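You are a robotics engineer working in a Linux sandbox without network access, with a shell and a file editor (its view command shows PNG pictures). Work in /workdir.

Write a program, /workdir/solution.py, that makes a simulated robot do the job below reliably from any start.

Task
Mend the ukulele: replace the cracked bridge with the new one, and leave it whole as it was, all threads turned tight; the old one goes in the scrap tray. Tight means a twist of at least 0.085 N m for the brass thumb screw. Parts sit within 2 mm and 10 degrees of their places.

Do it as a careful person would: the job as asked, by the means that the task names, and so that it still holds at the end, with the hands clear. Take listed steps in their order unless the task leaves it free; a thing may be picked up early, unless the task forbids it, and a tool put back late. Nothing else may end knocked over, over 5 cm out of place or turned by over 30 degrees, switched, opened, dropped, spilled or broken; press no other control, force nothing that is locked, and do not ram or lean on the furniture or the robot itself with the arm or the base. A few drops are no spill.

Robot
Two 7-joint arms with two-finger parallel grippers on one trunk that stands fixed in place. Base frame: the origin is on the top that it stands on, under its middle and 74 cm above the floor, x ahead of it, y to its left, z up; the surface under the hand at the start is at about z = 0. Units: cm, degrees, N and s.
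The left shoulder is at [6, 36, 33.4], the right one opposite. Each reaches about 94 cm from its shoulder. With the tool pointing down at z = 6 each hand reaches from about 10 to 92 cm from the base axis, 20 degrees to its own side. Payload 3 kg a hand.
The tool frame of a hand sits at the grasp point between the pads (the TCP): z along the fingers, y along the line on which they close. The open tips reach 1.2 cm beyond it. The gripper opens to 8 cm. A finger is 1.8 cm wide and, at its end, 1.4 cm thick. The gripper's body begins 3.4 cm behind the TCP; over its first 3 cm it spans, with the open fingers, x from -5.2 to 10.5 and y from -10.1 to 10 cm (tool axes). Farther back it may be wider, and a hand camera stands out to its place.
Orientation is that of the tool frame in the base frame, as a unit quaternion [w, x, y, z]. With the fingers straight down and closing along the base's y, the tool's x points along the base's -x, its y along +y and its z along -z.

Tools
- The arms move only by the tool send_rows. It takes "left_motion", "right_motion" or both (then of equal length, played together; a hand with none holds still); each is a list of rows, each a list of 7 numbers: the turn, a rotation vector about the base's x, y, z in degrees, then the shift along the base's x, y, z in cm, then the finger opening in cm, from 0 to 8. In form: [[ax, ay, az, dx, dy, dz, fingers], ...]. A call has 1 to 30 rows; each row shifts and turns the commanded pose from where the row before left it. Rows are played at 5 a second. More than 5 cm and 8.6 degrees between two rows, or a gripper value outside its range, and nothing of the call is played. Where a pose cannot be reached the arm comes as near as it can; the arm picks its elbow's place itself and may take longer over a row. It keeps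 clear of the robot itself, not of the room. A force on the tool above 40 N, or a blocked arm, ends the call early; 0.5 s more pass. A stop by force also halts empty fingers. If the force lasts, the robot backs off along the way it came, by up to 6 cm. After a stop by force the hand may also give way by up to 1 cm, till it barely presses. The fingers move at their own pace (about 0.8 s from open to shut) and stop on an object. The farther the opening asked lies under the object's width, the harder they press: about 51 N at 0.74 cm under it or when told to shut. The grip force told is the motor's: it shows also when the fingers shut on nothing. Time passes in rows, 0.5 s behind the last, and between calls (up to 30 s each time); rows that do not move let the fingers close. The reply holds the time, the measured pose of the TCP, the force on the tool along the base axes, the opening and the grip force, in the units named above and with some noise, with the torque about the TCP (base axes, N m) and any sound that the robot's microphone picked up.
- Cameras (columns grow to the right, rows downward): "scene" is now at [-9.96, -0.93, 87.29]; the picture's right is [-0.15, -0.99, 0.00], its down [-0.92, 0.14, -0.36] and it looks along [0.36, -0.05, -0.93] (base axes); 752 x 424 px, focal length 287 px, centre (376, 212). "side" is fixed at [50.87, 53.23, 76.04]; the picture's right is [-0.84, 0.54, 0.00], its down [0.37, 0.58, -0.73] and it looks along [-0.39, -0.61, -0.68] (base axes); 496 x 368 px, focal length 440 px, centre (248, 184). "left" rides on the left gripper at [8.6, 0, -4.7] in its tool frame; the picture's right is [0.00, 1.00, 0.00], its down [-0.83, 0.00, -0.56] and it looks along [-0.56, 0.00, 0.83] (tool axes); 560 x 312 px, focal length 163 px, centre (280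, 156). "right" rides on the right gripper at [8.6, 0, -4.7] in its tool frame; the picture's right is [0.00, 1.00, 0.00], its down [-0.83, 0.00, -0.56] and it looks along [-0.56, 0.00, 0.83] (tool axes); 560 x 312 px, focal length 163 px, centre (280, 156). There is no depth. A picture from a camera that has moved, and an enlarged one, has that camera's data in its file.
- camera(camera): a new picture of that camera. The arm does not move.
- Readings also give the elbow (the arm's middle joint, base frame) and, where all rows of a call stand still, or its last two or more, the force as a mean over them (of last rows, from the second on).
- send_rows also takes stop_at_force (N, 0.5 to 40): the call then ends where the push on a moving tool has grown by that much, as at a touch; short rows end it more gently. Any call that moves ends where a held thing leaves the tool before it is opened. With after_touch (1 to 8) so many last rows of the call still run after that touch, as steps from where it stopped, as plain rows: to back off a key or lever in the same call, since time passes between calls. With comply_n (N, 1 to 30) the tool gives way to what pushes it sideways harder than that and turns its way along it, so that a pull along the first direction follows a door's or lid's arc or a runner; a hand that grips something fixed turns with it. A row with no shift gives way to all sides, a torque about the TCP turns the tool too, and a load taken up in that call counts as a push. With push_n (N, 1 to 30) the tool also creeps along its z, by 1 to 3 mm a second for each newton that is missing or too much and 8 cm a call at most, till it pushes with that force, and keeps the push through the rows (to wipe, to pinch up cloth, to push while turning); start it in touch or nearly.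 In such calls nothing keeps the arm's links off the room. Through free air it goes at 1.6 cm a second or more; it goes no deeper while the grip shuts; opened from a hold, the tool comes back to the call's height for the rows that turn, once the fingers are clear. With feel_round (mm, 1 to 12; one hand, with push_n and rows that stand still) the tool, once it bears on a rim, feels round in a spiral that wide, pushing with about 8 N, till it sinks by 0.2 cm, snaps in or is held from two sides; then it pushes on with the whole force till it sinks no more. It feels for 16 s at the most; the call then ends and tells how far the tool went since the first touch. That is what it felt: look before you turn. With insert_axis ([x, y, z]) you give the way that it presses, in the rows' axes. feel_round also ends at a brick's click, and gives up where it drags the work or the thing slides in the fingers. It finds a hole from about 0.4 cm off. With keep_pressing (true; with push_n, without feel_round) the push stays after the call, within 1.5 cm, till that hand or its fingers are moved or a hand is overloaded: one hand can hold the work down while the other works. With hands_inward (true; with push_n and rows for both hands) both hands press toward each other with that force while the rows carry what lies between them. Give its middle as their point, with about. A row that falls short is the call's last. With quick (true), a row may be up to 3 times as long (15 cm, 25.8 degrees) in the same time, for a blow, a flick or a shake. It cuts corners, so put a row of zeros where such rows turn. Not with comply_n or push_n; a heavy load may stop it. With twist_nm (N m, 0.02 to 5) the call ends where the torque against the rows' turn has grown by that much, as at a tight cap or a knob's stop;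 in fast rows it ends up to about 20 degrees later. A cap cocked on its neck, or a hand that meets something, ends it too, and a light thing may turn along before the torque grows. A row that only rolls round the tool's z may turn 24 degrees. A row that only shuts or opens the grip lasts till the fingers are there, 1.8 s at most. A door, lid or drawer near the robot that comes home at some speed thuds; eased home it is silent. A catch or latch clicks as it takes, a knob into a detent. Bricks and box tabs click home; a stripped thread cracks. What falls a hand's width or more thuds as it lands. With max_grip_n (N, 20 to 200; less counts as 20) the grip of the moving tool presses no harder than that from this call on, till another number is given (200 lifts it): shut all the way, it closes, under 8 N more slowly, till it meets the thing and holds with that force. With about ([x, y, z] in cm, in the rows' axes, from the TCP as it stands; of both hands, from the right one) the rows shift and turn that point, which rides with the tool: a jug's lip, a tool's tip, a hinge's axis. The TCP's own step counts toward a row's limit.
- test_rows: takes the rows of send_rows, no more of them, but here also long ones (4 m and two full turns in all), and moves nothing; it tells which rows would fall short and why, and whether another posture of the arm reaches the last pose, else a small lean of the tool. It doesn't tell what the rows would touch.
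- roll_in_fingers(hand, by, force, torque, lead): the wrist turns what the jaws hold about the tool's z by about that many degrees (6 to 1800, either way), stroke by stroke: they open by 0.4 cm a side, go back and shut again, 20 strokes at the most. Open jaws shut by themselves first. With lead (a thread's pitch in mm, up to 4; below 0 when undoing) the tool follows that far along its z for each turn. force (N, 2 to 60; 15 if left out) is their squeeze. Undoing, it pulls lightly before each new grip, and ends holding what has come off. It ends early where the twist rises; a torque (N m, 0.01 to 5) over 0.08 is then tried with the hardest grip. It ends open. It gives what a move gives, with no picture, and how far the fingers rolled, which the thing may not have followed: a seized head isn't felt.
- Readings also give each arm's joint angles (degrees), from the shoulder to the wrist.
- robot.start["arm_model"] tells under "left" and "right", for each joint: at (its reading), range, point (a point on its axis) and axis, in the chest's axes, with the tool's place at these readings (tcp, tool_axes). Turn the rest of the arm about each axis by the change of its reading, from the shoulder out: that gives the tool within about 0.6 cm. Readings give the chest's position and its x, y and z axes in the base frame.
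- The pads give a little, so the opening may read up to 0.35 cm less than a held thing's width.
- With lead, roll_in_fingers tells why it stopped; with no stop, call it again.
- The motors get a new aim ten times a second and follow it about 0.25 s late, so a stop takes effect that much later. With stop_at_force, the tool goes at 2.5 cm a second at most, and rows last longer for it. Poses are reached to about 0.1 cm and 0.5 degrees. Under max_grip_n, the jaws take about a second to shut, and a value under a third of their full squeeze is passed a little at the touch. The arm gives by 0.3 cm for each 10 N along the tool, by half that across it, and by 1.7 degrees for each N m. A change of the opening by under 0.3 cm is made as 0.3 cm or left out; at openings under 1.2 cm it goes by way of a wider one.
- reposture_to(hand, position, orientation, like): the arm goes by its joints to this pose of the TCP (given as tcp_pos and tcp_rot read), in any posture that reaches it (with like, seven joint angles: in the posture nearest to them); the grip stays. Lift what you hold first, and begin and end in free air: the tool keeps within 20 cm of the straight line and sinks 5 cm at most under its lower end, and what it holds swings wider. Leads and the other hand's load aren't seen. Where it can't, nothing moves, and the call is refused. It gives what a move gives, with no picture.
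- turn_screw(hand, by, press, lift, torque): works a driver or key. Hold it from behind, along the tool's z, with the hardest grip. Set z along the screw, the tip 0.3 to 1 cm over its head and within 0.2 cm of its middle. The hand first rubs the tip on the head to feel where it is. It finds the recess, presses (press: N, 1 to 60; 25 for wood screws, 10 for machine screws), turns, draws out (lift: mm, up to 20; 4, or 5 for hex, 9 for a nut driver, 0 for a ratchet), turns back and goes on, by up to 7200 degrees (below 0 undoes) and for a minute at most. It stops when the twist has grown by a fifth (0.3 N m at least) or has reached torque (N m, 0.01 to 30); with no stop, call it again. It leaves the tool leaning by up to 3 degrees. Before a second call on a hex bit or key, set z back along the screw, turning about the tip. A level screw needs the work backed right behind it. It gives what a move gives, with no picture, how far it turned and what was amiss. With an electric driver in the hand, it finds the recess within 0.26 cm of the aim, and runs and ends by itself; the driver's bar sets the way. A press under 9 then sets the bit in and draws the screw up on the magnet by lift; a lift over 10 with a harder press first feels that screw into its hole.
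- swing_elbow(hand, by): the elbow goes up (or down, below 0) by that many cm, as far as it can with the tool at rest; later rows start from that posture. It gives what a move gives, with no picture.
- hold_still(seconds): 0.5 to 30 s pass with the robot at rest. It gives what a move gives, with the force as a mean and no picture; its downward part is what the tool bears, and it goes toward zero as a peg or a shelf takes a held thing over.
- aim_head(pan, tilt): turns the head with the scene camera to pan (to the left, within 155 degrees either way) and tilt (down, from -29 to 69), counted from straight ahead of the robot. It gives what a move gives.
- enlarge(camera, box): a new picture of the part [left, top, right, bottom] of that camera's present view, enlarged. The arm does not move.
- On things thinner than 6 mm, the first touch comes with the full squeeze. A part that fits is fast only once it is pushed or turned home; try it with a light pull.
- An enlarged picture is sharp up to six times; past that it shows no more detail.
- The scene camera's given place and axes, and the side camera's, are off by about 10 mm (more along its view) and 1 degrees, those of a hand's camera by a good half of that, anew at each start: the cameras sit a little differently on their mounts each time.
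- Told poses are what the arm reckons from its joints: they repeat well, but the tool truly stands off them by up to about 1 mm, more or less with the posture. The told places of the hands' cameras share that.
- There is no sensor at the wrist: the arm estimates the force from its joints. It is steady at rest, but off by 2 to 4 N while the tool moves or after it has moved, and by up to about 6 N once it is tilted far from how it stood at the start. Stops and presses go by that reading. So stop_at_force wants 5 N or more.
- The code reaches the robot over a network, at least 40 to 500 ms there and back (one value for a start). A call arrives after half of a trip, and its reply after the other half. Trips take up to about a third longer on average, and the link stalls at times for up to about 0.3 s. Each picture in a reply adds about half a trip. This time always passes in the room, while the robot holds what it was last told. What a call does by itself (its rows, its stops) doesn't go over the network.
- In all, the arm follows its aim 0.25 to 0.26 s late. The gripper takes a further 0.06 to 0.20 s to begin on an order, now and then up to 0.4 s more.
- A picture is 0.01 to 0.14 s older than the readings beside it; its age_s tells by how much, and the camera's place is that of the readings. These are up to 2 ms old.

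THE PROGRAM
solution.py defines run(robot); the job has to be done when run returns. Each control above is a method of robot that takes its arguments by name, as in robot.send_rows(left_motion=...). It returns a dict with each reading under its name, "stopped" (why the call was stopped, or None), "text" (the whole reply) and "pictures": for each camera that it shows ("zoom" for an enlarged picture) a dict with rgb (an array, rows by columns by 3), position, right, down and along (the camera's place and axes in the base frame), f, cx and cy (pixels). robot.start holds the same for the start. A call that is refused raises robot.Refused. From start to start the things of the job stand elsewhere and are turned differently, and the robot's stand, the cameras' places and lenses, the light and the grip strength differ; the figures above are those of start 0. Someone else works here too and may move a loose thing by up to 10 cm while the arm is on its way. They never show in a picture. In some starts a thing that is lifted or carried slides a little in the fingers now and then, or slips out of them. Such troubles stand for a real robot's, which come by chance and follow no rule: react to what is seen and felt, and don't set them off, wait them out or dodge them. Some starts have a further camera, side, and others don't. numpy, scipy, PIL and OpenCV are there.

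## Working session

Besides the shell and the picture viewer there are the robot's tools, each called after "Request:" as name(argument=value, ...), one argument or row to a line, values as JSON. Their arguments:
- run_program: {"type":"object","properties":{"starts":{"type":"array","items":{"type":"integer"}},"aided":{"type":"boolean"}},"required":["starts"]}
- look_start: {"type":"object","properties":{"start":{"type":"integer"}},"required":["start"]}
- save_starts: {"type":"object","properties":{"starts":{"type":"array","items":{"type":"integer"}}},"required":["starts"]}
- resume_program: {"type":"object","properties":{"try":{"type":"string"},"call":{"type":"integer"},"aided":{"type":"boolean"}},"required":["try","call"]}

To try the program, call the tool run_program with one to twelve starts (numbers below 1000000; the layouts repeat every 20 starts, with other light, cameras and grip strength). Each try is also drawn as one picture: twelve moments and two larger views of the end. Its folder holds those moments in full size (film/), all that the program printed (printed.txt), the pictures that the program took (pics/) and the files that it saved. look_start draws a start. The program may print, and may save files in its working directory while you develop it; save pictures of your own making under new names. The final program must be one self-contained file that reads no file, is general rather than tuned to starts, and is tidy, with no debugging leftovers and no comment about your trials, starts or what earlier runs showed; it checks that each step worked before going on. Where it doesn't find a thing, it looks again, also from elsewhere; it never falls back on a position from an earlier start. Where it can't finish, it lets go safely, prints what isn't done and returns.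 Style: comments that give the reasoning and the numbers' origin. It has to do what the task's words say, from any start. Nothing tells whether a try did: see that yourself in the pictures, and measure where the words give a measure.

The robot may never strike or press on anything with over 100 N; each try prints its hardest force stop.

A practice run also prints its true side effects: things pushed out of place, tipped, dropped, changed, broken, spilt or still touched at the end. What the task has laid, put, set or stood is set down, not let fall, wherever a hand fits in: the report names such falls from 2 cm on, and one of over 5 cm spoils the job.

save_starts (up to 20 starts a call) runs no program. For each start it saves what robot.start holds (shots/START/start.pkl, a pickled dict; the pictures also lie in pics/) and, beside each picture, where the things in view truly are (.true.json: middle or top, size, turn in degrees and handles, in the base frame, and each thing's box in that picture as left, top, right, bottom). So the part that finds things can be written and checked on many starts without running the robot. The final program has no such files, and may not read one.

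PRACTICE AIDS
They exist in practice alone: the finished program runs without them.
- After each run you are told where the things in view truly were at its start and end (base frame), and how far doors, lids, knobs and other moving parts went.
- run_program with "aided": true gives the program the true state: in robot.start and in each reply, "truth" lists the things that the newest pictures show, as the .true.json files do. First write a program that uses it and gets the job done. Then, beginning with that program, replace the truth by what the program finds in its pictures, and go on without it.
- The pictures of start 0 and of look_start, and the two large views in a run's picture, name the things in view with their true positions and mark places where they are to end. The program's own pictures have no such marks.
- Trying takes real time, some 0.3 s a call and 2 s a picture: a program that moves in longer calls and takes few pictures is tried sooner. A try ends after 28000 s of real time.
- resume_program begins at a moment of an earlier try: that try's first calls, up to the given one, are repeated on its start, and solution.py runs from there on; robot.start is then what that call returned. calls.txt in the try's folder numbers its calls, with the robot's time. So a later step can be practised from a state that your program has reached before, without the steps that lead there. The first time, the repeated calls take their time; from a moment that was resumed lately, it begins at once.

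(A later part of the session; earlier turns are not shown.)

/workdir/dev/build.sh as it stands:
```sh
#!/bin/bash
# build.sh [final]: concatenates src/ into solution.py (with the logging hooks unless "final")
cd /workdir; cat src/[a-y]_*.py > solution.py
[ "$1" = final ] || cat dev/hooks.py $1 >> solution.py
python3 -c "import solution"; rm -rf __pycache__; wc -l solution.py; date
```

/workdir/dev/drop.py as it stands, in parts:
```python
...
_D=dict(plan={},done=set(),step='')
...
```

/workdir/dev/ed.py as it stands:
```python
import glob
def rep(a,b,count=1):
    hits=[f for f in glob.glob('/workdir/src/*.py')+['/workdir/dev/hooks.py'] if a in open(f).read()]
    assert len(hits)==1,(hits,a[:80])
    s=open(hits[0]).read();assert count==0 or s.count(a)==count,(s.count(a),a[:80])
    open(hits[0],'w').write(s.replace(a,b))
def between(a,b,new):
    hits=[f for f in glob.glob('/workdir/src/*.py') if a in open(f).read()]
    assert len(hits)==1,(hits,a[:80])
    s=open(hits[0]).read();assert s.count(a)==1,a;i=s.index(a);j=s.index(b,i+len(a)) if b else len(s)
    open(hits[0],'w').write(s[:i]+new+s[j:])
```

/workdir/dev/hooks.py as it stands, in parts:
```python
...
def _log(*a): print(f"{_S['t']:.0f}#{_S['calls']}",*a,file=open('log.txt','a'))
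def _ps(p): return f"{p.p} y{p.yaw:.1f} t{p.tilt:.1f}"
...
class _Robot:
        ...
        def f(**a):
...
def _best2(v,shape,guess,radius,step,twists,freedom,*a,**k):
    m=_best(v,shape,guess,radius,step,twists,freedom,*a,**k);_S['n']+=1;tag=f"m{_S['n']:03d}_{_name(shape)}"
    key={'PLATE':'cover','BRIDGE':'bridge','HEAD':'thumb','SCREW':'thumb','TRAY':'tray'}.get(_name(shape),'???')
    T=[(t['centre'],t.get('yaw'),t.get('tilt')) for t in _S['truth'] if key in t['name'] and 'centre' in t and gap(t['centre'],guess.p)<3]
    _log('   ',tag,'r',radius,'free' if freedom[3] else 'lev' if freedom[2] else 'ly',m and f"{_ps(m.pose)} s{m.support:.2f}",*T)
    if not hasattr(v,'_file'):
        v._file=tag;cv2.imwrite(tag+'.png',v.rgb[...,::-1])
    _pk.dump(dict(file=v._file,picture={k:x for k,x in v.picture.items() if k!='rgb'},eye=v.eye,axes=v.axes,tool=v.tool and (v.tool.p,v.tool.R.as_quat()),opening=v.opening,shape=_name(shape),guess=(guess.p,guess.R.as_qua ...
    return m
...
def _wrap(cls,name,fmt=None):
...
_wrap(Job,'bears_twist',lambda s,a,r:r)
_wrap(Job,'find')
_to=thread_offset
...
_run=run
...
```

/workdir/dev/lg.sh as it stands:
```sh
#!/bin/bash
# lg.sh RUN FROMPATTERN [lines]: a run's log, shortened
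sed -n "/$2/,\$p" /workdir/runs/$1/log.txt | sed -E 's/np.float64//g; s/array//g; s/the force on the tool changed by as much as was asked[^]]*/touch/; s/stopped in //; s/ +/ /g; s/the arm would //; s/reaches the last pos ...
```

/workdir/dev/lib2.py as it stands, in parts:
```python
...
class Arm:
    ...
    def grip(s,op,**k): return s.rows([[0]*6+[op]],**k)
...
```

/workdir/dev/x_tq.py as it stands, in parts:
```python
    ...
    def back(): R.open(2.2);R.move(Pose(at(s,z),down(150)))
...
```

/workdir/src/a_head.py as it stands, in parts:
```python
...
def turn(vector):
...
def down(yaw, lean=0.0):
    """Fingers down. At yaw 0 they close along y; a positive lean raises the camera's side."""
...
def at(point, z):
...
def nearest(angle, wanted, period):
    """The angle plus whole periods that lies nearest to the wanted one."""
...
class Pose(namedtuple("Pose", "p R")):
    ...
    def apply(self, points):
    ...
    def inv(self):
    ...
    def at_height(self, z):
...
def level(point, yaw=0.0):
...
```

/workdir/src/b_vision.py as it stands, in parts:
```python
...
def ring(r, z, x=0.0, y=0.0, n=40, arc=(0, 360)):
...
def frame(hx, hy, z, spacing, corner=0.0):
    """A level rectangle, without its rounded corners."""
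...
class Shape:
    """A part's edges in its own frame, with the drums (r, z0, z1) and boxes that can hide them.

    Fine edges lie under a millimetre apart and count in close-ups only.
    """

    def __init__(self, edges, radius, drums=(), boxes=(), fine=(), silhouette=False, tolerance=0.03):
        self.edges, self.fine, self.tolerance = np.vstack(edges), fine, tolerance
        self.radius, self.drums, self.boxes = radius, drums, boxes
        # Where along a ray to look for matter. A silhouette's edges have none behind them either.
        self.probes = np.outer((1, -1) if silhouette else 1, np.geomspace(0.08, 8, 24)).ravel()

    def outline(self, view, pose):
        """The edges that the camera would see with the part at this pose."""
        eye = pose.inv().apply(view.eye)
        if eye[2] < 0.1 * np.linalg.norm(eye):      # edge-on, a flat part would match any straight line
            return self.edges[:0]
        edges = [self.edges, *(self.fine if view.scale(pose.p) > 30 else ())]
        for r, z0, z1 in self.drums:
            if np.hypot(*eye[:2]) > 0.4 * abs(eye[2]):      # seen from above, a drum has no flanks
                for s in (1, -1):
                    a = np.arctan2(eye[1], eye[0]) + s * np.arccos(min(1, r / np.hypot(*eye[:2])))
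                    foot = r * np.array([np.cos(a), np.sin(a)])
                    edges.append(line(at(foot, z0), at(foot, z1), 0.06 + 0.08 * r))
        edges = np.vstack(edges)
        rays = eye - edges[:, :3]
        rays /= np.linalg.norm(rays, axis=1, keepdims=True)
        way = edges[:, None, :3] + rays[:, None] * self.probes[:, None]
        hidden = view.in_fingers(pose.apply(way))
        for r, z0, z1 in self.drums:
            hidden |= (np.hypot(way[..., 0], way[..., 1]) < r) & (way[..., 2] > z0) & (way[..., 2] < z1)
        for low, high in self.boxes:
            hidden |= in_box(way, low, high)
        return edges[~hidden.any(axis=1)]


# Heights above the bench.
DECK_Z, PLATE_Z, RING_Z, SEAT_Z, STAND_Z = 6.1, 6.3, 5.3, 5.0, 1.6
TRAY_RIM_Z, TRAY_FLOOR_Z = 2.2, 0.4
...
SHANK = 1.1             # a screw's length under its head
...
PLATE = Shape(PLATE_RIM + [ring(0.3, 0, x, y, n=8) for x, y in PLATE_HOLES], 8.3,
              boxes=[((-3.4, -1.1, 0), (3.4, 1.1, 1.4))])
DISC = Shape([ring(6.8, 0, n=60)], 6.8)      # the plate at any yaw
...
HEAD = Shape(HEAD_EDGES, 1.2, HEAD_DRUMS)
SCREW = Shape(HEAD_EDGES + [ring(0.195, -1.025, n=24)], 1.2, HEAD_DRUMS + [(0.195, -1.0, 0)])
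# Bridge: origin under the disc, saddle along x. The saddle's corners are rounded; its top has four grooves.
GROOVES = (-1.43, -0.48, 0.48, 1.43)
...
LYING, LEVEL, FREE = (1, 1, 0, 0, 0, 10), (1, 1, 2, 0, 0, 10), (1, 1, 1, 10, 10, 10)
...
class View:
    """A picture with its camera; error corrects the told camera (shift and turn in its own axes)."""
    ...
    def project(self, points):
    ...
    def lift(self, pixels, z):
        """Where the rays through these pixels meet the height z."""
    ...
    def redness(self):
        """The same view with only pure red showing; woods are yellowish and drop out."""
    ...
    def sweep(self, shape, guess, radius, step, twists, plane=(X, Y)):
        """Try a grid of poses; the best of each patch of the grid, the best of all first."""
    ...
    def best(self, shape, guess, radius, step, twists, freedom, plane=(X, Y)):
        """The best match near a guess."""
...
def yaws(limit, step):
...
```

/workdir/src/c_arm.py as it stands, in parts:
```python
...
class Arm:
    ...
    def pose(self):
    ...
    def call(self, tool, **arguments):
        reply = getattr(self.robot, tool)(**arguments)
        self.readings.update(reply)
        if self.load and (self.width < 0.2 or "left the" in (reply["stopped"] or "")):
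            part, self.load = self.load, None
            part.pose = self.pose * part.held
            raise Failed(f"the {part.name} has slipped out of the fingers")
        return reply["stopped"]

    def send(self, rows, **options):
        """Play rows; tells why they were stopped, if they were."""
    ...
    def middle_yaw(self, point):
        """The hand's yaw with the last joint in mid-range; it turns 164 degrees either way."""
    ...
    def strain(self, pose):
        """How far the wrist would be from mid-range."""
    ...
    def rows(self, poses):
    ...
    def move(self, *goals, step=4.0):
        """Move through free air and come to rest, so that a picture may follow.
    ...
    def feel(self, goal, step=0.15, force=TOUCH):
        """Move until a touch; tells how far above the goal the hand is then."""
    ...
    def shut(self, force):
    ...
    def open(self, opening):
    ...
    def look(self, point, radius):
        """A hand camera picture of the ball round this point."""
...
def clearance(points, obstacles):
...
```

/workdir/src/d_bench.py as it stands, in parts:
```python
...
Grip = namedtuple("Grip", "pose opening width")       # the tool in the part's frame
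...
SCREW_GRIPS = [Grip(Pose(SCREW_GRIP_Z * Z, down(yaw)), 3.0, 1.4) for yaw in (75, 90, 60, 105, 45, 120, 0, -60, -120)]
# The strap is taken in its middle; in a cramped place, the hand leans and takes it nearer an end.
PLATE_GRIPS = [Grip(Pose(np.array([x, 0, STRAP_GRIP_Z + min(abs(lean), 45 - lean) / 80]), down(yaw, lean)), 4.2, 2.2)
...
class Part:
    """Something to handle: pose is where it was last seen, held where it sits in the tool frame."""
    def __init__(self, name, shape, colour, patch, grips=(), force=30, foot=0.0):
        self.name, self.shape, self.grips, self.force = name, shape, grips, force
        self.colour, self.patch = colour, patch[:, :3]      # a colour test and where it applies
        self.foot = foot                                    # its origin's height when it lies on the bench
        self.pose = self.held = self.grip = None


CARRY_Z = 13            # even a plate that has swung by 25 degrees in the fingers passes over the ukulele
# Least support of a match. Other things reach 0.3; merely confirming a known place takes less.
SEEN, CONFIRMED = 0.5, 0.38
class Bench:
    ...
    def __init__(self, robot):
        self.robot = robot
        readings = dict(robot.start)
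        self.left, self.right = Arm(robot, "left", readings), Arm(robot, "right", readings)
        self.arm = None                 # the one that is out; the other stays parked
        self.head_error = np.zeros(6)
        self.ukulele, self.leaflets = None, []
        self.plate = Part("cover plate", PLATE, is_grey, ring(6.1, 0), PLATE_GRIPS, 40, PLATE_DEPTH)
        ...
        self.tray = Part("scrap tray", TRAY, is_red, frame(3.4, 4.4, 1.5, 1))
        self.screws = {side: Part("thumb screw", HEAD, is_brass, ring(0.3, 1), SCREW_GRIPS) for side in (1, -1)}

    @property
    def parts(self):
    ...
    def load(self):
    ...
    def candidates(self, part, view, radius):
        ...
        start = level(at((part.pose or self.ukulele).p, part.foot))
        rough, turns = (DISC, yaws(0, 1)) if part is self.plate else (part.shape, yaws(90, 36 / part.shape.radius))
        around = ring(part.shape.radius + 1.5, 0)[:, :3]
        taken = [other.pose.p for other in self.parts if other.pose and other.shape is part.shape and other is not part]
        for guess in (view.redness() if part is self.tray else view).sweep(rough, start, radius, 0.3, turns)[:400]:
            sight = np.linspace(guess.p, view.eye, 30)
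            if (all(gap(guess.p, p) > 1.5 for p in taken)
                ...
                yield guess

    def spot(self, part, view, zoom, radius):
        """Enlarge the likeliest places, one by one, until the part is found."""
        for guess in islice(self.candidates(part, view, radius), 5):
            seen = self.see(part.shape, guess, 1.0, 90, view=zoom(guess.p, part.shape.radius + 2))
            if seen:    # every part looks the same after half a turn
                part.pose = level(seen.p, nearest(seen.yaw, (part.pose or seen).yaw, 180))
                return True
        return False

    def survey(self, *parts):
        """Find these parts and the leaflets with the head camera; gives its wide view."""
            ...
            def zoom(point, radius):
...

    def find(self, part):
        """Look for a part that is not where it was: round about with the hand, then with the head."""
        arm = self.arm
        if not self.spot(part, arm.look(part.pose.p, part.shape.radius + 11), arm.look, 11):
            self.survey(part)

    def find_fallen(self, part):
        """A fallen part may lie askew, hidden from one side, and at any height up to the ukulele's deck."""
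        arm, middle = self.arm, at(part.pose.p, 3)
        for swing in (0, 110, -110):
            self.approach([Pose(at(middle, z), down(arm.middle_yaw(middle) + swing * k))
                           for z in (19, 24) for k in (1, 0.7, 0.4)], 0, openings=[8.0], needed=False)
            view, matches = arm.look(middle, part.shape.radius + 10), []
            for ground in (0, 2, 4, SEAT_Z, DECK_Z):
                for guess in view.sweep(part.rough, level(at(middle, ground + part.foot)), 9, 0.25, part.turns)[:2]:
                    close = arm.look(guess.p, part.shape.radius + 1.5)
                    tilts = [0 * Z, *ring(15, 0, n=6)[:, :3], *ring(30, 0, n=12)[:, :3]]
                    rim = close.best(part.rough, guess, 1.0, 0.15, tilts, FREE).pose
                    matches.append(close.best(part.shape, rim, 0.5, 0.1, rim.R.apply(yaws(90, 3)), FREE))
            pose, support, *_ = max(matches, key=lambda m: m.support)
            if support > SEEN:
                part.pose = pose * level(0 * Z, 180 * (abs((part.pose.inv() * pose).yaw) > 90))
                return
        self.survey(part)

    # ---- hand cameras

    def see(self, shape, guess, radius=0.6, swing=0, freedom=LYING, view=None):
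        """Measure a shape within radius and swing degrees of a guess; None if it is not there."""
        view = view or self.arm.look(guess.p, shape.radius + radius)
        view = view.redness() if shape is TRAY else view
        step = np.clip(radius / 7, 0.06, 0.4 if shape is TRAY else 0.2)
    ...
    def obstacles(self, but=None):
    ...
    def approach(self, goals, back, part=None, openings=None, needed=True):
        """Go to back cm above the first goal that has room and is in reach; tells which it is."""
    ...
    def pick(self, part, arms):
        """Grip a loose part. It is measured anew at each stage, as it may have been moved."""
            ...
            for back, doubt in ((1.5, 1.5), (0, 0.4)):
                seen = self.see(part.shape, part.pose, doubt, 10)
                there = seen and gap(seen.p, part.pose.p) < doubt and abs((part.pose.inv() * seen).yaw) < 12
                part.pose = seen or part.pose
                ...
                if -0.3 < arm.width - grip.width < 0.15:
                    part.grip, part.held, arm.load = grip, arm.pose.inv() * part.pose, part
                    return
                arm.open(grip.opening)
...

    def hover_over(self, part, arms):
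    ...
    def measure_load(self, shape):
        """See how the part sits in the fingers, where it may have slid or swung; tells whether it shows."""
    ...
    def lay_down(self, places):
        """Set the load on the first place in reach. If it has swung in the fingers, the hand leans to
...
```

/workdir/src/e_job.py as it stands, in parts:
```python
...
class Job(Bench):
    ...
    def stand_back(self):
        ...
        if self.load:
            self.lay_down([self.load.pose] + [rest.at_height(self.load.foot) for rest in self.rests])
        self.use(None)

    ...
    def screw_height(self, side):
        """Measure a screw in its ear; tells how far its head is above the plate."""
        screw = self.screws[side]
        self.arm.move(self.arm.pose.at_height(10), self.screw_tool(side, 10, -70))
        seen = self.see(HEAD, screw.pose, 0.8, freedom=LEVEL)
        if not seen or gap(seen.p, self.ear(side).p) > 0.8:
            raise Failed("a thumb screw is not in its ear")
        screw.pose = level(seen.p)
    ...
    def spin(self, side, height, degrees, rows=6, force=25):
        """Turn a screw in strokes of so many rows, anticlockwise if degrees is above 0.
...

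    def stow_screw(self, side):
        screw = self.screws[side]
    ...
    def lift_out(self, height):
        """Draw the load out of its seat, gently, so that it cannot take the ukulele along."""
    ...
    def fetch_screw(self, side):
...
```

```bash
cd /workdir/dev && cat > e4.py <<'E'
from ed import *
# --- hooks: keep crash reports out of the reply
rep('''    _run(r)
''','''    try: _run(r)
    except Exception as e:
        import traceback
        _log('XXXX CRASH',traceback.format_exc()[-900:]);print('CRASH',repr(e))
''')
rep("""'SCREW':'thumb',""","""'SCREW':'thumb','TOPPLED':'thumb',""")
rep("""_wrap(Job,'find')""","""_wrap(Job,'find');_wrap(Job,'find_fallen',lambda s,a,r:(r,_ps(a[0].pose)))""")
# --- shapes
rep('''    Fine edges lie under a millimetre apart and count in close-ups only.
    """
''','''    Fine edges lie under a millimetre apart and count in close-ups only.
    """
    period = 180        # it looks the same after this turn
''')
rep('''        if eye[2] < 0.1 * np.linalg.norm(eye):      # edge-on, a flat part would match any straight line
''','''        if eye[2] < 0.1 * np.linalg.norm(eye) and not self.drums:       # edge-on, a flat part matches any line
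''')
rep('''# Heights above the bench.
''','''class Toppled(Shape):
    """A shape on its side, its top toward x; lie is where that puts its own frame."""
    period = 360

    def __init__(self, shape, origin):
        super().__init__([shape.edges], 1.7, shape.drums)
        self.lie = Pose(np.array(origin), turn(90 * Y))

    def outline(self, view, pose):
        edges = super().outline(view, pose * self.lie)
        return np.c_[self.lie.apply(edges[:, :3]), self.lie.apply(edges[:, 3:]) - self.lie.p]


# Heights above the bench.
''')
rep('''# Bridge: origin under the disc''','''TOPPLED = Toppled(SCREW, (-0.5, 0, 0.7))     # origin on the ground under the head's middle
# Bridge: origin under the disc''')
# --- parts
rep('''# The strap is taken in its middle''','''TOPPLED_GRIPS = [Grip(Pose(z * Z, down(yaw)), 2.2, 1.4) for z in (1.5, 1.77) for yaw in (0, 180)]
# The strap is taken in its middle''')
rep('''        self.pose = self.held = self.grip = None
''','''        self.pose = self.held = self.grip = None
        self.lost_at = None                                 # where it slipped out of the fingers
        # For wide searches: an outline, and the yaws to try it at.
        self.rough, self.turns = (DISC, [0 * Z]) if shape is PLATE else (shape, yaws(shape.period / 2, 36 / shape.radius))
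''')
rep('''            part.pose = self.pose * part.held
            raise''','''            part.lost_at = self.pose * part.held
            raise''')
rep('''for side in (1, -1)}
''','''for side in (1, -1)}
        self.stray = Part("fallen thumb screw", TOPPLED, is_brass, ring(0.3, 1.1), TOPPLED_GRIPS, 20)
''')
rep('''        rough, turns = (DISC, yaws(0, 1)) if part is self.plate else (part.shape, yaws(90, 36 / part.shape.radius))
''','')
rep('''        for guess in (view.redness() if part is self.tray else view).sweep(rough, start, radius, 0.3, turns)[:400]:
''','''        edges = view.redness() if part is self.tray else view
        for guess in edges.sweep(part.rough, start, radius, 0.3, part.turns)[:400]:
''')
rep('''            seen = self.see(part.shape, guess, 1.0, 90, view=zoom(guess.p, part.shape.radius + 2))
            if seen:    # every part looks the same after half a turn
                part.pose = level(seen.p, nearest(seen.yaw, (part.pose or seen).yaw, 180))
''','''            seen = self.see(part.shape, guess, 1.0, part.shape.period / 2, view=zoom(guess.p, part.shape.radius + 2))
            if seen:
                part.pose = level(seen.p, nearest(seen.yaw, (part.pose or seen).yaw, part.shape.period))
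''')
between('''    def find(self, part):''','''    # ---- hand cameras''','''    def find(self, part):
        """Look for a part that is not where it was: round about with the hand, then with the head."""
        arm = self.arm
        if part.lost_at and part is not self.stray:
            part.pose = part.lost_at
            found = any(self.find_fallen(part, swing) for swing in (0, 110, -110))
        else:
            found = self.spot(part, arm.look(part.pose.p, part.shape.radius + 11), arm.look, 11)
        if not found:
            self.survey(part)

    def find_fallen(self, part, swing):
        """A fallen part may lie flat on the bench, or askew at any height up to the ukulele's deck."""
        arm, middle = self.arm, at(part.pose.p, 3)
        self.approach([Pose(at(middle, z), down(arm.middle_yaw(middle) + k * swing))
                       for z in (19, 24) for k in (1, 0.7, 0.4)], 0, openings=[8.0] * 6, needed=False)
        view, matches = arm.look(middle, part.shape.radius + 11), []
        if self.spot(part, view, arm.look, 11):
            return True
        tilts = [0 * Z, *ring(15, 0, n=6)[:, :3], *ring(30, 0, n=12)[:, :3]]
        for ground in (0.5, 2, 3.5, SEAT_Z, DECK_Z):
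            for guess in view.sweep(part.rough, level(at(middle, ground + part.foot)), 9, 0.25, part.turns)[:2]:
                close = arm.look(guess.p, part.shape.radius + 1.5)
                rim = close.best(part.rough, guess, 1.0, 0.15, tilts, FREE).pose
                matches.append(close.best(part.shape, rim, 0.5, 0.1, rim.R.apply(yaws(90, 3)), FREE))
        pose, support, *_ = max(matches, key=lambda m: m.support)
        if support > SEEN:
            part.pose = pose * level(0 * Z, 180 * (abs((part.pose.inv() * pose).yaw) > 90))
        return support > SEEN

''')
rep('''                seen = self.see(part.shape, part.pose, doubt, 10)
''','''                seen = self.see(part.shape, part.pose, doubt, 10, FREE if part.lost_at and part.pose.tilt else LYING)
''')
rep('''                    part.grip, part.held, arm.load = grip, arm.pose.inv() * part.pose, part
''','''                    part.grip, part.held, part.lost_at = grip, arm.pose.inv() * part.pose, None
                    arm.load = part
''')
# --- screws
rep('''        screw = self.screws[side]
        if not self.load:
            self.pick(screw, [self.right])
            self.lift_out(1.0)
''','''        screw = self.screws[side]
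        self.take_screw(screw)
''')
rep('''        screw = self.screws[side]
        if not self.load:
            self.pick(screw, [self.right])
            self.lift_out(1.4)
''','''        screw = self.screws[side]
        self.take_screw(screw)
''')
rep('''    def stow_screw(self, side):''','''    def take_screw(self, screw):
        """Get a loose screw into the right hand: out of its hole, or from wherever it has rolled to."""
        if not self.load and screw.pose:
            self.hover_over(screw, [self.right])
            if self.see(HEAD, screw.pose, 0.8):
                self.pick(screw, [self.right])
                self.lift_out(1.4)
        if not self.load:
            self.stray.pose = self.stand.pose
            wide = self.survey(self.stray)
            # It lies where the line of sight first meets something.
            sight = [wide.lift(wide.project(self.stray.pose.p), z) for z in np.linspace(PLATE_Z, 0, 64)]
            ground = next(p for p in sight if clearance(p[None], self.obstacles(but=screw)) < 0.01)
            screw.pose, self.stray.pose = None, level(ground, self.stray.pose.yaw)
            self.pick(self.stray, [self.right])
        if self.load is self.stray:
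            self.right_screw(screw)

    def right_screw(self, screw):
        """Stand a screw up in a slack grip: its tip stays against the stand's side while the head swings over it.

        A lean of the hand gives the first 25 degrees, where the tip would only be pushed back.
        """
        arm, stray = self.arm, self.stray
        pinch = stray.held.apply(0.7 * Z)
        walls = [self.stand.pose * level((x, y, STAND_Z - 0.5), yaw)
                 for x, y, yaw in ((1.6, 0, 0), (-1.6, 0, 180), (0, 3.5, 90), (0, -3.5, -90))]

        def tool(wall, lean, angle, away=0.0):
            hand, swing = turn(-lean * Y) * stray.grip.pose.R, turn(-angle * Y)
            head = swing.apply((SHANK + 0.5) * X) + (0.2 * np.sin(np.radians(angle)) + away) * X
            return wall * Pose(head - hand.apply(pinch), hand)

        walls.sort(key=lambda wall: arm.strain(tool(wall, 0, 0)))
        wall = walls[self.approach([tool(wall, 25, 25, 0.4) for wall in walls], 2, self.stand)]
        for lean, angle in ((25, 25), (0, 65)):
            arm.feel(tool(wall, lean, angle, 0.4), step=0.4, force=10)
            arm.send(arm.rows([arm.pose] + [tool(wall, lean, a) for a in range(angle, 91, 5)]), stop_at_force=25)
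            arm.move(tool(wall, lean, 90, 1.2))
        screw.grip = SCREW_GRIPS[0]
        screw.held = Pose(pinch + 0.5 * Z, screw.grip.pose.R.inv())
        arm.load = screw
        arm.shut(screw.force)

    def stow_screw(self, side):''')
rep('''            self.lay_down([self.load.pose] + [rest.at_height(self.load.foot) for rest in self.rests])
''','''            places = [self.load.pose or self.stray.pose] + [rest.at_height(self.load.foot) for rest in self.rests]
            self.lay_down(places)
''')
E
python3 e4.py; cat > x_screwdrop.py <<'E'
def _steps(j,f=Job.steps):
    out=f(j)[:5]
    for k in range(5):
        n=f'stow{k}';_D['plan'][n]=_rd.uniform(.1,1);out.append((n,lambda:j.stow_screw(1)))
        n=f'fetch{k}';_D['plan'][n]=_rd.uniform(.1,1);out.append((n,lambda:j.fetch_screw(1)))
        out.append(('unthread',lambda:j.spin(1,.5,200)))
    return out[:12]
Job.steps=_steps
_rs=Job.right_screw
def _rs2(j,s):
    _rs(j,s);j.measure_load(SCREW)
Job.right_screw=_rs2
E
cd ..; dev/build.sh "dev/drop.py dev/x_screwdrop.py"
```

```text
1571 solution.py
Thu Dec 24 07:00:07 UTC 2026
```

Request:
run_program(
  starts=[121,123,125,131],
  aided=true,
)

```text
start 121: the program ran to its end; ended at 458 s after 226 calls; force stops 0; side effects: none; picture: runs/028_start121/film.png
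truly, at the start (base frame, cm): new bridge middle [42.0, 22.9, 0.8], turned -127.0 degrees; cover plate middle [32.0, -2.0, 6.6], turned -90.0 degrees; brass thumb screw middle [32.0, 5.3, 6.2], turned -90.0 degrees; brass thumb screw middle [32.0, -9.3, 6.2], turned -90.0 degrees; cracked bridge middle [32.0, -2.0, 5.8], turned -90.0 degrees; scrap tray top [24.0, -25.5, 0.4], turned 90.0 degrees; resonator leaflet middle [60.8, -18.1, 13.3], turned -88.0 degrees; polish bottle middle [37.5, -53.5, 4.1], turned -90.0 degrees; black screw coil middle [42.5, 39.0, 0.6], turned -90.0 degrees; scrap tray middle [24.0, -25.5, 1.1], turned -90.0 degrees; resonator ukulele middle [32.0, -17.7, 3.9], turned -90.0 degrees; oil vial middle [31.0, -54.5, 3.0], turned -90.0 degrees; pickup leaflet middle [62.9, 50.0, 13.3], turned -90.0 degrees; duster middle [53.9, -64.3, 2.5], its own corners [[55.1, -54.6, 0.1], [50.9, -63.3, 0.1], [53.8, -70.9, 0.1], [52.7, -60.4, 4.2]], 16% lying open; open nickel cover middle [43.0, 50.0, 0.9], turned -90.0 degrees; blue wax tin middle [32.5, -62.0, 1.5], turned -90.0 degrees
truly, at the end (base frame, cm): new bridge middle [42.0, 22.9, 0.8], turned -127.0 degrees; cover plate middle [32.0, -2.0, 6.6], turned -90.0 degrees; brass thumb screw middle [28.3, 18.5, 1.1], turned 55.0 degrees; brass thumb screw middle [32.0, -9.3, 6.2], turned -90.0 degrees; cracked bridge middle [32.0, -2.0, 5.8], turned -90.0 degrees; scrap tray top [24.0, -25.5, 0.4], turned 90.0 degrees
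Could not stow0: the thumb screw has slipped out of the fingers
Could not fetch0: the thumb screw has slipped out of the fingers
Could not fetch0: no hand can get at the fallen thumb screw
Could not fetch0: the fallen thumb screw is not in sight
Not done: fetch0; unthread; stow1; fetch1; unthread; stow2

start 123: the program ran to its end; ended at 443 s after 233 calls; force stops 0; side effects: none; picture: runs/028_start123/film.png
truly, at the start (base frame, cm): new bridge middle [27.7, 20.9, 0.8], turned 159.0 degrees; cover plate middle [22.0, 3.0, 6.6], turned -90.0 degrees; brass thumb screw middle [22.0, 10.3, 6.2], turned -90.0 degrees; brass thumb screw middle [22.0, -4.3, 6.2], turned -90.0 degrees; scrap tray top [14.0, -20.5, 0.4], turned 90.0 degrees; resonator leaflet middle [46.0, 6.8, 13.3], turned -95.0 degrees; pickup leaflet middle [52.9, 55.0, 13.3], turned -90.0 degrees; black screw coil middle [32.5, 44.0, 0.6], turned -90.0 degrees; resonator ukulele middle [22.0, -12.7, 3.9], turned -90.0 degrees
truly, at the end (base frame, cm): new bridge middle [27.7, 20.9, 0.8], turned 159.0 degrees; cover plate middle [22.0, 3.0, 6.6], turned -90.0 degrees; brass thumb screw middle [22.4, 8.2, 7.4], turned -158.0 degrees; brass thumb screw middle [22.0, -4.2, 6.2], turned -90.0 degrees; scrap tray top [14.0, -20.5, 0.4], turned 90.0 degrees
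Could not stow0: the thumb screw has slipped out of the fingers
Could not fetch0: the thumb screw has slipped out of the fingers
Could not fetch0: the fallen thumb screw is not in sight
Could not fetch0: no hand can get at the fallen thumb screw
Not done: fetch0; unthread; stow1; fetch1; unthread; stow2

start 125: the program ran to its end; ended at 366 s after 166 calls; force stops 0; side effects: none; picture: runs/028_start125/film.png
truly, at the start (base frame, cm): new bridge middle [35.9, 13.6, 0.8], turned -12.0 degrees; cover plate middle [22.0, -2.0, 6.6], turned -90.0 degrees; brass thumb screw middle [22.0, 5.3, 6.2], turned -90.0 degrees; brass thumb screw middle [22.0, -9.3, 6.2], turned -90.0 degrees; cracked bridge middle [22.0, -2.0, 5.8], turned -90.0 degrees; scrap tray top [14.0, -25.5, 0.4], turned 90.0 degrees; resonator leaflet middle [45.0, -17.3, 13.3], turned -87.0 degrees; duster middle [43.9, -64.3, 2.5], its own corners [[45.1, -54.6, 0.1], [40.9, -63.3, 0.1], [43.8, -70.9, 0.1], [42.7, -60.4, 4.2]], 16% lying open; polish bottle middle [27.5, -53.5, 4.1], turned -90.0 degrees; pickup leaflet middle [52.9, 50.0, 13.3], turned -90.0 degrees
truly, at the end (base frame, cm): new bridge middle [35.9, 13.6, 0.8], turned -12.0 degrees; cover plate middle [21.9, -2.0, 6.6], turned -90.0 degrees; brass thumb screw middle [11.9, 26.6, 1.1], turned -145.0 degrees; brass thumb screw middle [22.0, -9.3, 6.2], turned -90.0 degrees; cracked bridge middle [21.9, -2.0, 5.8], turned -89.0 degrees; scrap tray top [14.0, -25.5, 0.4], turned 90.0 degrees
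Could not stow0: the thumb screw has slipped out of the fingers
Could not stow0: the fallen thumb screw is not in sight
Could not stow0: no hand can get at the fallen thumb screw
Not done: stow0; fetch0; unthread; stow1; fetch1; unthread; stow2

start 131: the program ran to its end; ended at 464 s after 219 calls; force stops 0; side effects: none; picture: runs/028_start131/film.png
truly, at the start (base frame, cm): new bridge middle [42.0, 17.2, 0.8], turned 131.0 degrees; cover plate middle [27.0, 3.0, 6.6], turned -90.0 degrees; brass thumb screw middle [27.0, 10.3, 6.2], turned -90.0 degrees; brass thumb screw middle [27.0, -4.3, 6.2], turned -90.0 degrees; cracked bridge middle [27.0, 3.0, 5.8], turned -90.0 degrees; scrap tray top [19.0, -20.5, 0.4], turned 90.0 degrees; resonator leaflet middle [48.3, -10.5, 13.3], turned -92.0 degrees; black screw coil middle [37.5, 44.0, 0.6], turned -90.0 degrees; pickup leaflet middle [57.8, 55.0, 13.3], turned -90.0 degrees
truly, at the end (base frame, cm): new bridge middle [42.0, 17.2, 0.8], turned 131.0 degrees; cover plate middle [26.9, 3.0, 6.6], turned -89.0 degrees; brass thumb screw middle [25.0, 14.6, 1.7], turned 85.0 degrees; brass thumb screw middle [27.0, -4.3, 6.2], turned -89.0 degrees; cracked bridge middle [26.9, 3.0, 5.8], turned -89.0 degrees; scrap tray top [19.0, -20.5, 0.4], turned 90.0 degrees
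Could not stow0: the thumb screw has slipped out of the fingers
Could not fetch0: the thumb screw has slipped out of the fingers
Could not fetch0: the fallen thumb screw is not in sight
Could not fetch0: no hand can get at the fallen thumb screw
Not done: fetch0; unthread; stow1; fetch1; unthread; stow2
```

```bash
cd /workdir; dev/lg.sh 028_start121 "SIMDROP" 34 | grep -v leaflets; for r in 121 123 125 131; do echo $r; grep -E "SIMDROP|_SCREW|measure_load" runs/028_start$r/log.txt | sed -E 's/np.float64//g; s/array//g; s/ +/ /g' | cut -c1-150;  grep -E "TOPPLED.*\(\[" runs/028_start$r/log.txt | tail -2; done
```

```text
220#80 SIMDROP stow0 1 [28.87 11.79 12.93]
222#81 XXXX Failed('the thumb screw has slipped out of the fingers') ['stow_screw', 'over_hole', 'approach', '_mv2', 'send', 'call']
226#84 approach (0, 'right', ([32.09, 5.24, 13.17]), ([98., 0., -0., 0.]), [59, 10, -1, 140, 0, 30, -40])
226#85 m052_HEAD r 0.8 ly [31.97 5.22 6.79] y7.9 t0.0 s0.83 ([32.0, 5.3, 6.7], 118.0, 0)
226#85 == pick thumb screw cpu46
228#87 approach (0, 'right', ([31.99, 5.33, 13.28]), ([98., 0., -0., -0.]), [59, 10, -1, 140, 0, 30, -40])
228#88 m053_HEAD r 1.5 ly [31.99 5.24 6.79] y7.9 t0.0 s0.82 ([32.0, 5.3, 6.7], 118.0, 0)
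232#90 m054_HEAD r 0.4 ly [31.98 5.23 6.79] y13.8 t0.0 s0.91 ([32.0, 5.3, 6.7], 118.0, 0)
236#92 shut (([32.03, 5.21, 8.21]), 1.28, 28.0)
241#95 approach (0, 'right', ([25.92, 18.34, 8.01]), ([90., 0., 0., 0.]), [69, 28, 1, 121, -1, 31, -20])
241#96 m055_STAND r 1.4 ly [25.97 16.44 0. ] y-0.3 t0.0 s0.74
243#98 m056_SCREW r 1.0 free [25.91 18.49 3.48] y-0.3 t0.5 s0.88 ([25.9, 18.5, 3.4], 104.0, 0)
243#98 measure_load (([ 0. , -0.02, 1.42]), ([ 0.43, -0.06, -8.13]))
243#99 m057_HOLE r 0.5 ly [25.96 18.44 1.6 ] y-0.0 t0.0 s0.89
248#103 line_up [-0.06 0.03 1.34]
252#104 ! send_rows ['row 16 (right hand): touch] [25.9, 18.54, 3.03] [0.4, -1.1, 2.4] 1.28
252#104 set_down ((0.01), '[25.9 18.53 1.61] y8.0 t0.1')
256#107 m058_HEAD r 0.6 ly [25.92 18.56 1.6 ] y-0.0 t0.0 s0.84 ([25.9, 18.6, 1.6], 104.0, 0)
256#107 #### STEP fetch0
258#109 approach (0, 'right', ([25.89, 18.55, 8.03]), ([90., -0., -0., 0.]), [68, 28, 2, 120, -3, 31, -18])
258#110 m059_HEAD r 0.8 ly [25.89 18.56 1.6 ] y-0.0 t0.0 s0.87 ([25.9, 18.6, 1.6], 104.0, 0)
258#110 == pick thumb screw cpu47
261#112 approach (0, 'right', ([25.95, 18.6 , 8.03]), ([90., -0., 0., 0.]), [68, 28, 2, 120, -1, 31, -19])
261#113 m060_HEAD r 1.5 ly [25.91 18.53 1.6 ] y-10.0 t0.0 s0.89 ([25.9, 18.6, 1.6], 104.0, 0)
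264#115 m061_HEAD r 0.4 ly [25.93 18.56 1.6 ] y-20.1 t0.0 s0.81 ([25.9, 18.6, 1.6], 104.0, 0)
269#117 shut (([25.91, 18.65, 3.03]), 1.28, 28.9)
273#120 SIMDROP fetch0 2 [27.42 15.2 13. ]
275#121 XXXX Failed('the thumb screw has slipped out of the fingers') ['fetch_screw', 'over_hole', 'approach', '_mv2', 'send', 'call']
278#124 approach (0, 'right', ([25.95, 18.56, 8.03]), ([70., 0., 0., -0.]), [72, 28, -2, 120, 3, 31, -2])
278#125 m062_HEAD r 0.8 ly [25.01 18.67 1.6 ] y-20.1 t0.0 s0.17 ([28.3, 18.5, 1.1], 55.0, 180)
278#125 == survey fallen thumb screw cpu48
290#134 m064_TOPPLED r 1.0 ly [ 29.18 -17.53 0. ] y64.8 t0.0 s0.31
290#135 m065_TOPPLED r 1.0 ly [ 6.49 -3.66 0. ] y88.1 t0.0 s0.21
121
220#80 SIMDROP stow0 1 [28.87 11.79 12.93]
243#98 m056_SCREW r 1.0 free [25.91 18.49 3.48] y-0.3 t0.5 s0.88 ([25.9, 18.5, 3.4], 104.0, 0)
243#98 measure_load (([ 0. , -0.02, 1.42]), ([ 0.43, -0.06, -8.13]))
273#120 SIMDROP fetch0 2 [27.42 15.2 13. ]
406#209     m107_TOPPLED r 1.0 ly [28.23 18.38  0.  ] y-174.5 t0.0 s0.24 ([28.3, 18.5, 1.1], 55.0, 180)
435#223     m117_TOPPLED r 1.0 ly [28.07 17.91  0.  ] y-2.4 t0.0 s0.28 ([28.3, 18.5, 1.1], 55.0, 180)
123
205#79 SIMDROP stow0 1 [18.92 16.91 12.88]
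226#97 m056_SCREW r 1.0 free [16.08 23.66 3.37] y-0.1 t0.3 s0.85 ([16.1, 23.6, 3.3], -170.0, 0)
226#97 measure_load (([-0.05, -0.04, 1.53]), ([-0.01, 0.14, -5.01]))
257#119 SIMDROP fetch0 7 [22.01 10.36 10.23]
390#207     m114_TOPPLED r 1.0 ly [25.26  8.59  0.  ] y34.9 t0.0 s0.39 ([22.4, 8.2, 7.4], -158.0, 180)
390#211     m118_TOPPLED r 1.0 ly [22.53  9.57  0.  ] y103.2 t0.0 s0.42 ([22.4, 8.2, 7.4], -158.0, 180)
125
218#81 SIMDROP stow0 6 [16.37 18.61 8.03]
290#133     m083_TOPPLED r 1.0 ly [11.71 26.77  0.  ] y143.3 t0.0 s0.42 ([11.9, 26.6, 1.1], -145.0, 180)
335#149     m089_TOPPLED r 1.0 ly [24.53 -9.65  0.  ] y84.1 t0.0 s0.39 ([22.0, -9.3, 6.2], -90.0, 0)
131
221#81 SIMDROP stow0 1 [23.99 16.88 12.97]
244#99 m056_SCREW r 1.0 free [20.92 23.56 3.39] y0.1 t0.7 s0.82 ([21.0, 23.6, 3.3], 91.0, 1)
244#99 measure_load (([-0.04, 0.04, 1.47]), ([-0.09, -0.24, 1.53]))
275#121 SIMDROP fetch0 6 [26.89 10.27 10.24]
355#172     m092_TOPPLED r 1.0 ly [25.54 14.81  0.  ] y-176.0 t0.0 s0.45 ([25.0, 14.6, 1.7], 85.0, 0)
396#194     m103_TOPPLED r 1.0 ly [25.63 14.92  0.  ] y-174.4 t0.0 s0.41 ([25.0, 14.6, 1.7], 85.0, 0)
```

```bash
cd /workdir; for r in 121 123 125 131; do echo $r; grep -E "TOPPLED.*s0.[5-9]" runs/028_start$r/log.txt | cut -c1-120; grep -E "TOPPLED.*\(\[" runs/028_start$r/log.txt | head -2|cut -c1-120; done; python3 dev/m.py 4 0.62 028_start121:107,117 028_start123:114,118 028_start125:83,89 028_start131:92,103
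```

```text
121
348#165     m087_TOPPLED r 1.0 ly [0.49 4.77 0.  ] y90.1 t0.0 s0.51
290#142     m071_TOPPLED r 1.0 ly [28.14 17.96  0.  ] y1.2 t0.0 s0.24 ([28.3, 18.5, 1.1], 55.0, 180)
318#157     m082_TOPPLED r 1.0 ly [28.22 18.38  0.  ] y1.3 t0.0 s0.25 ([28.3, 18.5, 1.1], 55.0, 180)
123
415#217     m121_TOPPLED r 1.0 ly [-0.49  4.7   0.  ] y101.6 t0.0 s0.54
273#134     m065_TOPPLED r 1.0 ly [22.59  9.81  0.  ] y103.4 t0.0 s0.34 ([22.4, 8.2, 7.4], -158.0, 180)
273#139     m069_TOPPLED r 1.0 ly [22.41  9.75  0.  ] y104.1 t0.0 s0.34 ([22.4, 8.2, 7.4], -158.0, 180)
125
335#150     m090_TOPPLED r 1.0 ly [-0.6   4.88  0.  ] y102.7 t0.0 s0.52
234#104     m062_TOPPLED r 1.0 ly [11.6  26.87  0.  ] y148.0 t0.0 s0.38 ([11.9, 26.6, 1.1], -145.0, 180)
263#112     m067_TOPPLED r 1.0 ly [24.24 -9.6   0.  ] y83.2 t0.0 s0.33 ([22.0, -9.3, 6.2], -90.0, 0)
131
324#150     m075_TOPPLED r 1.0 ly [30.11 51.69  0.  ] y-1.4 t0.0 s0.50
428#203     m109_TOPPLED r 1.0 ly [30.14 51.67  0.  ] y-1.5 t0.0 s0.54
293#141     m069_TOPPLED r 1.0 ly [25.63 14.89  0.  ] y-174.8 t0.0 s0.42 ([25.0, 14.6, 1.7], 85.0, 0)
324#151     m076_TOPPLED r 1.0 ly [25.65 15.02  0.  ] y-172.4 t0.0 s0.45 ([25.0, 14.6, 1.7], 85.0, 0)
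```

View /workdir/pics/t.png

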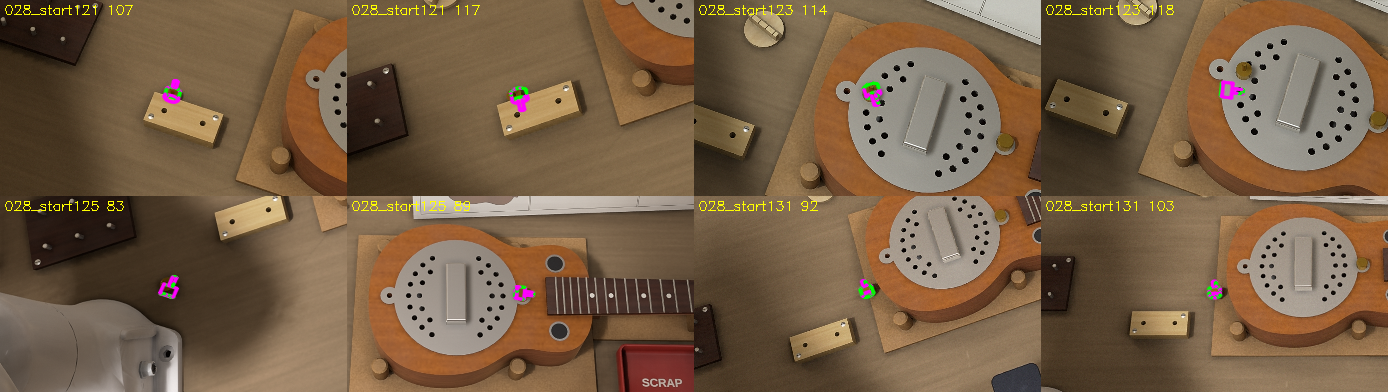

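```bash
cd /workdir/dev && cat > t14.py <<'E'
from v import *
for f in sorted(glob.glob('/workdir/runs/028*/o*.pkl'))[1::9]+sorted(glob.glob('/workdir/runs/026*/o06*.pkl'))+sorted(glob.glob('/workdir/runs/025*/o06*.pkl')):
    d=pickle.load(open(f,'rb'));v=View(d['view'],d['error'])
    r,g,b=np.moveaxis(np.log(cv2.GaussianBlur(v.rgb+8.,(0,0),2)),-1,0)
    y=2*g-r-b;y-=np.median(y)
    out=[]
    n,lab,st,c=cv2.connectedComponentsWithStats((y>.2).astype(np.uint8))
    for i in range(1,n):
        p=v.lift(c[i]+.5,1.5)
        if p[0]<45 and -20<p[1]<42: out.append(f"({p[0]:.0f},{p[1]:.0f}) {y[lab==i].max():.2f}/{st[i,4]}")
    print(f[14:-4],*out[:8])
E
python3 t14.py
```

```text
028_start121/o023 (39,-9) 0.20/4 (35,6) 0.63/87 (35,-10) 0.66/86
028_start123/o063 (29,-4) 0.23/107 (27,-11) 0.21/10 (25,9) 0.56/73 (24,-5) 0.68/103 (23,-7) 0.20/9 (20,-11) 0.22/96
028_start125/o064 (29,-9) 0.23/60 (12,27) 0.66/115 (24,-10) 0.60/73 (19,-16) 0.21/36
028_start131/o108 (34,-3) 0.22/36 (25,15) 0.53/61 (30,-4) 0.50/46 (25,-11) 0.21/13
026_start100/o063 (29,-9) 0.24/106 (29,-12) 0.21/27 (27,-16) 0.21/9 (22,-12) 0.22/36 (20,-16) 0.23/92 (16,19) 0.63/130 (16,15) 0.62/110
026_start101/o063 (39,-9) 0.21/7 (26,19) 0.57/82 (26,15) 0.59/79
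026_start102/o063 (39,-9) 0.24/72 (40,-11) 0.21/19 (31,-16) 0.23/59 (26,19) 0.59/84 (26,15) 0.59/82
026_start104/o063 (31,-16) 0.20/1 (26,19) 0.55/95 (26,15) 0.56/96
026_start106/o063 (29,-9) 0.21/25 (16,19) 0.61/127 (16,15) 0.58/104
026_start108/o063 (31,-16) 0.21/14 (26,19) 0.58/106 (26,15) 0.60/106
026_start110/o063 (29,-9) 0.23/68 (27,-16) 0.21/8 (23,-12) 0.20/7 (19,-16) 0.21/14 (16,19) 0.61/126 (16,15) 0.59/106
026_start111/o063 (37,8) 0.21/8 (34,-5) 0.27/206 (33,-11) 0.22/20 (28,-7) 0.24/59 (25,-11) 0.25/141 (25,-7) 0.21/11 (21,24) 0.70/162 (21,20) 0.61/124
026_start112/o063 (34,-4) 0.21/13 (21,24) 0.69/129 (21,20) 0.64/107
026_start113/o063 (34,-4) 0.22/47 (28,-6) 0.22/20 (25,-11) 0.23/61 (21,24) 0.69/128 (21,20) 0.60/106
026_start114/o063 (31,3) 0.21/19 (29,-10) 0.25/197 (30,-14) 0.21/24 (27,-16) 0.24/29 (22,-12) 0.24/63 (19,-16) 0.23/95 (16,19) 0.67/142 (16,15) 0.64/120
026_start69/o063 (36,3) 0.20/3 (34,-10) 0.25/159 (33,-16) 0.22/12 (28,-12) 0.22/26 (25,-16) 0.23/75 (21,19) 0.58/126 (21,15) 0.57/165
025_start62/o063 (39,-9) 0.23/49 (33,-12) 0.21/14 (30,-16) 0.22/44 (26,19) 0.58/87 (26,15) 0.57/82
025_start63/o063 (29,-4) 0.22/72 (29,-6) 0.20/9 (27,-11) 0.22/18 (23,-7) 0.22/21 (20,-11) 0.23/113 (16,24) 0.81/197 (16,20) 0.72/175
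025_start64/o063 (26,19) 0.61/107 (26,15) 0.59/104
025_start65/o063 (29,-9) 0.22/62 (27,-16) 0.20/5 (23,-12) 0.21/18 (20,-16) 0.20/6 (18,-16) 0.21/8 (16,19) 0.65/146 (16,15) 0.63/121
025_start69/o063 (36,3) 0.20/1 (34,-10) 0.26/153 (33,-16) 0.22/12 (28,-12) 0.22/26 (25,-16) 0.23/74 (21,19) 0.58/126 (21,15) 0.57/172
025_start75/o063 (34,-4) 0.21/20 (21,24) 0.68/130 (21,20) 0.62/102
025_start76/o063 (39,-9) 0.20/4 (26,19) 0.58/82 (26,15) 0.57/79
025_start77/o063 (40,-4) 0.21/5 (26,24) 0.60/91 (26,20) 0.55/81
025_start78/o063 (34,-9) 0.21/17 (33,-9) 0.20/3 (21,19) 0.67/122 (21,14) 0.67/115
025_start79/o063 (29,-9) 0.24/87 (30,-12) 0.20/15 (28,-16) 0.22/13 (23,-12) 0.22/28 (20,-16) 0.22/56 (16,19) 0.61/124 (16,15) 0.59/100
025_start86/o063 (31,3) 0.20/1 (29,-9) 0.26/177 (29,-12) 0.22/103 (27,-16) 0.23/36 (22,-12) 0.23/63 (20,-16) 0.23/117 (16,19) 0.68/155 (16,15) 0.65/137
025_start87/o063 (16,19) 0.64/148 (16,15) 0.61/139
```

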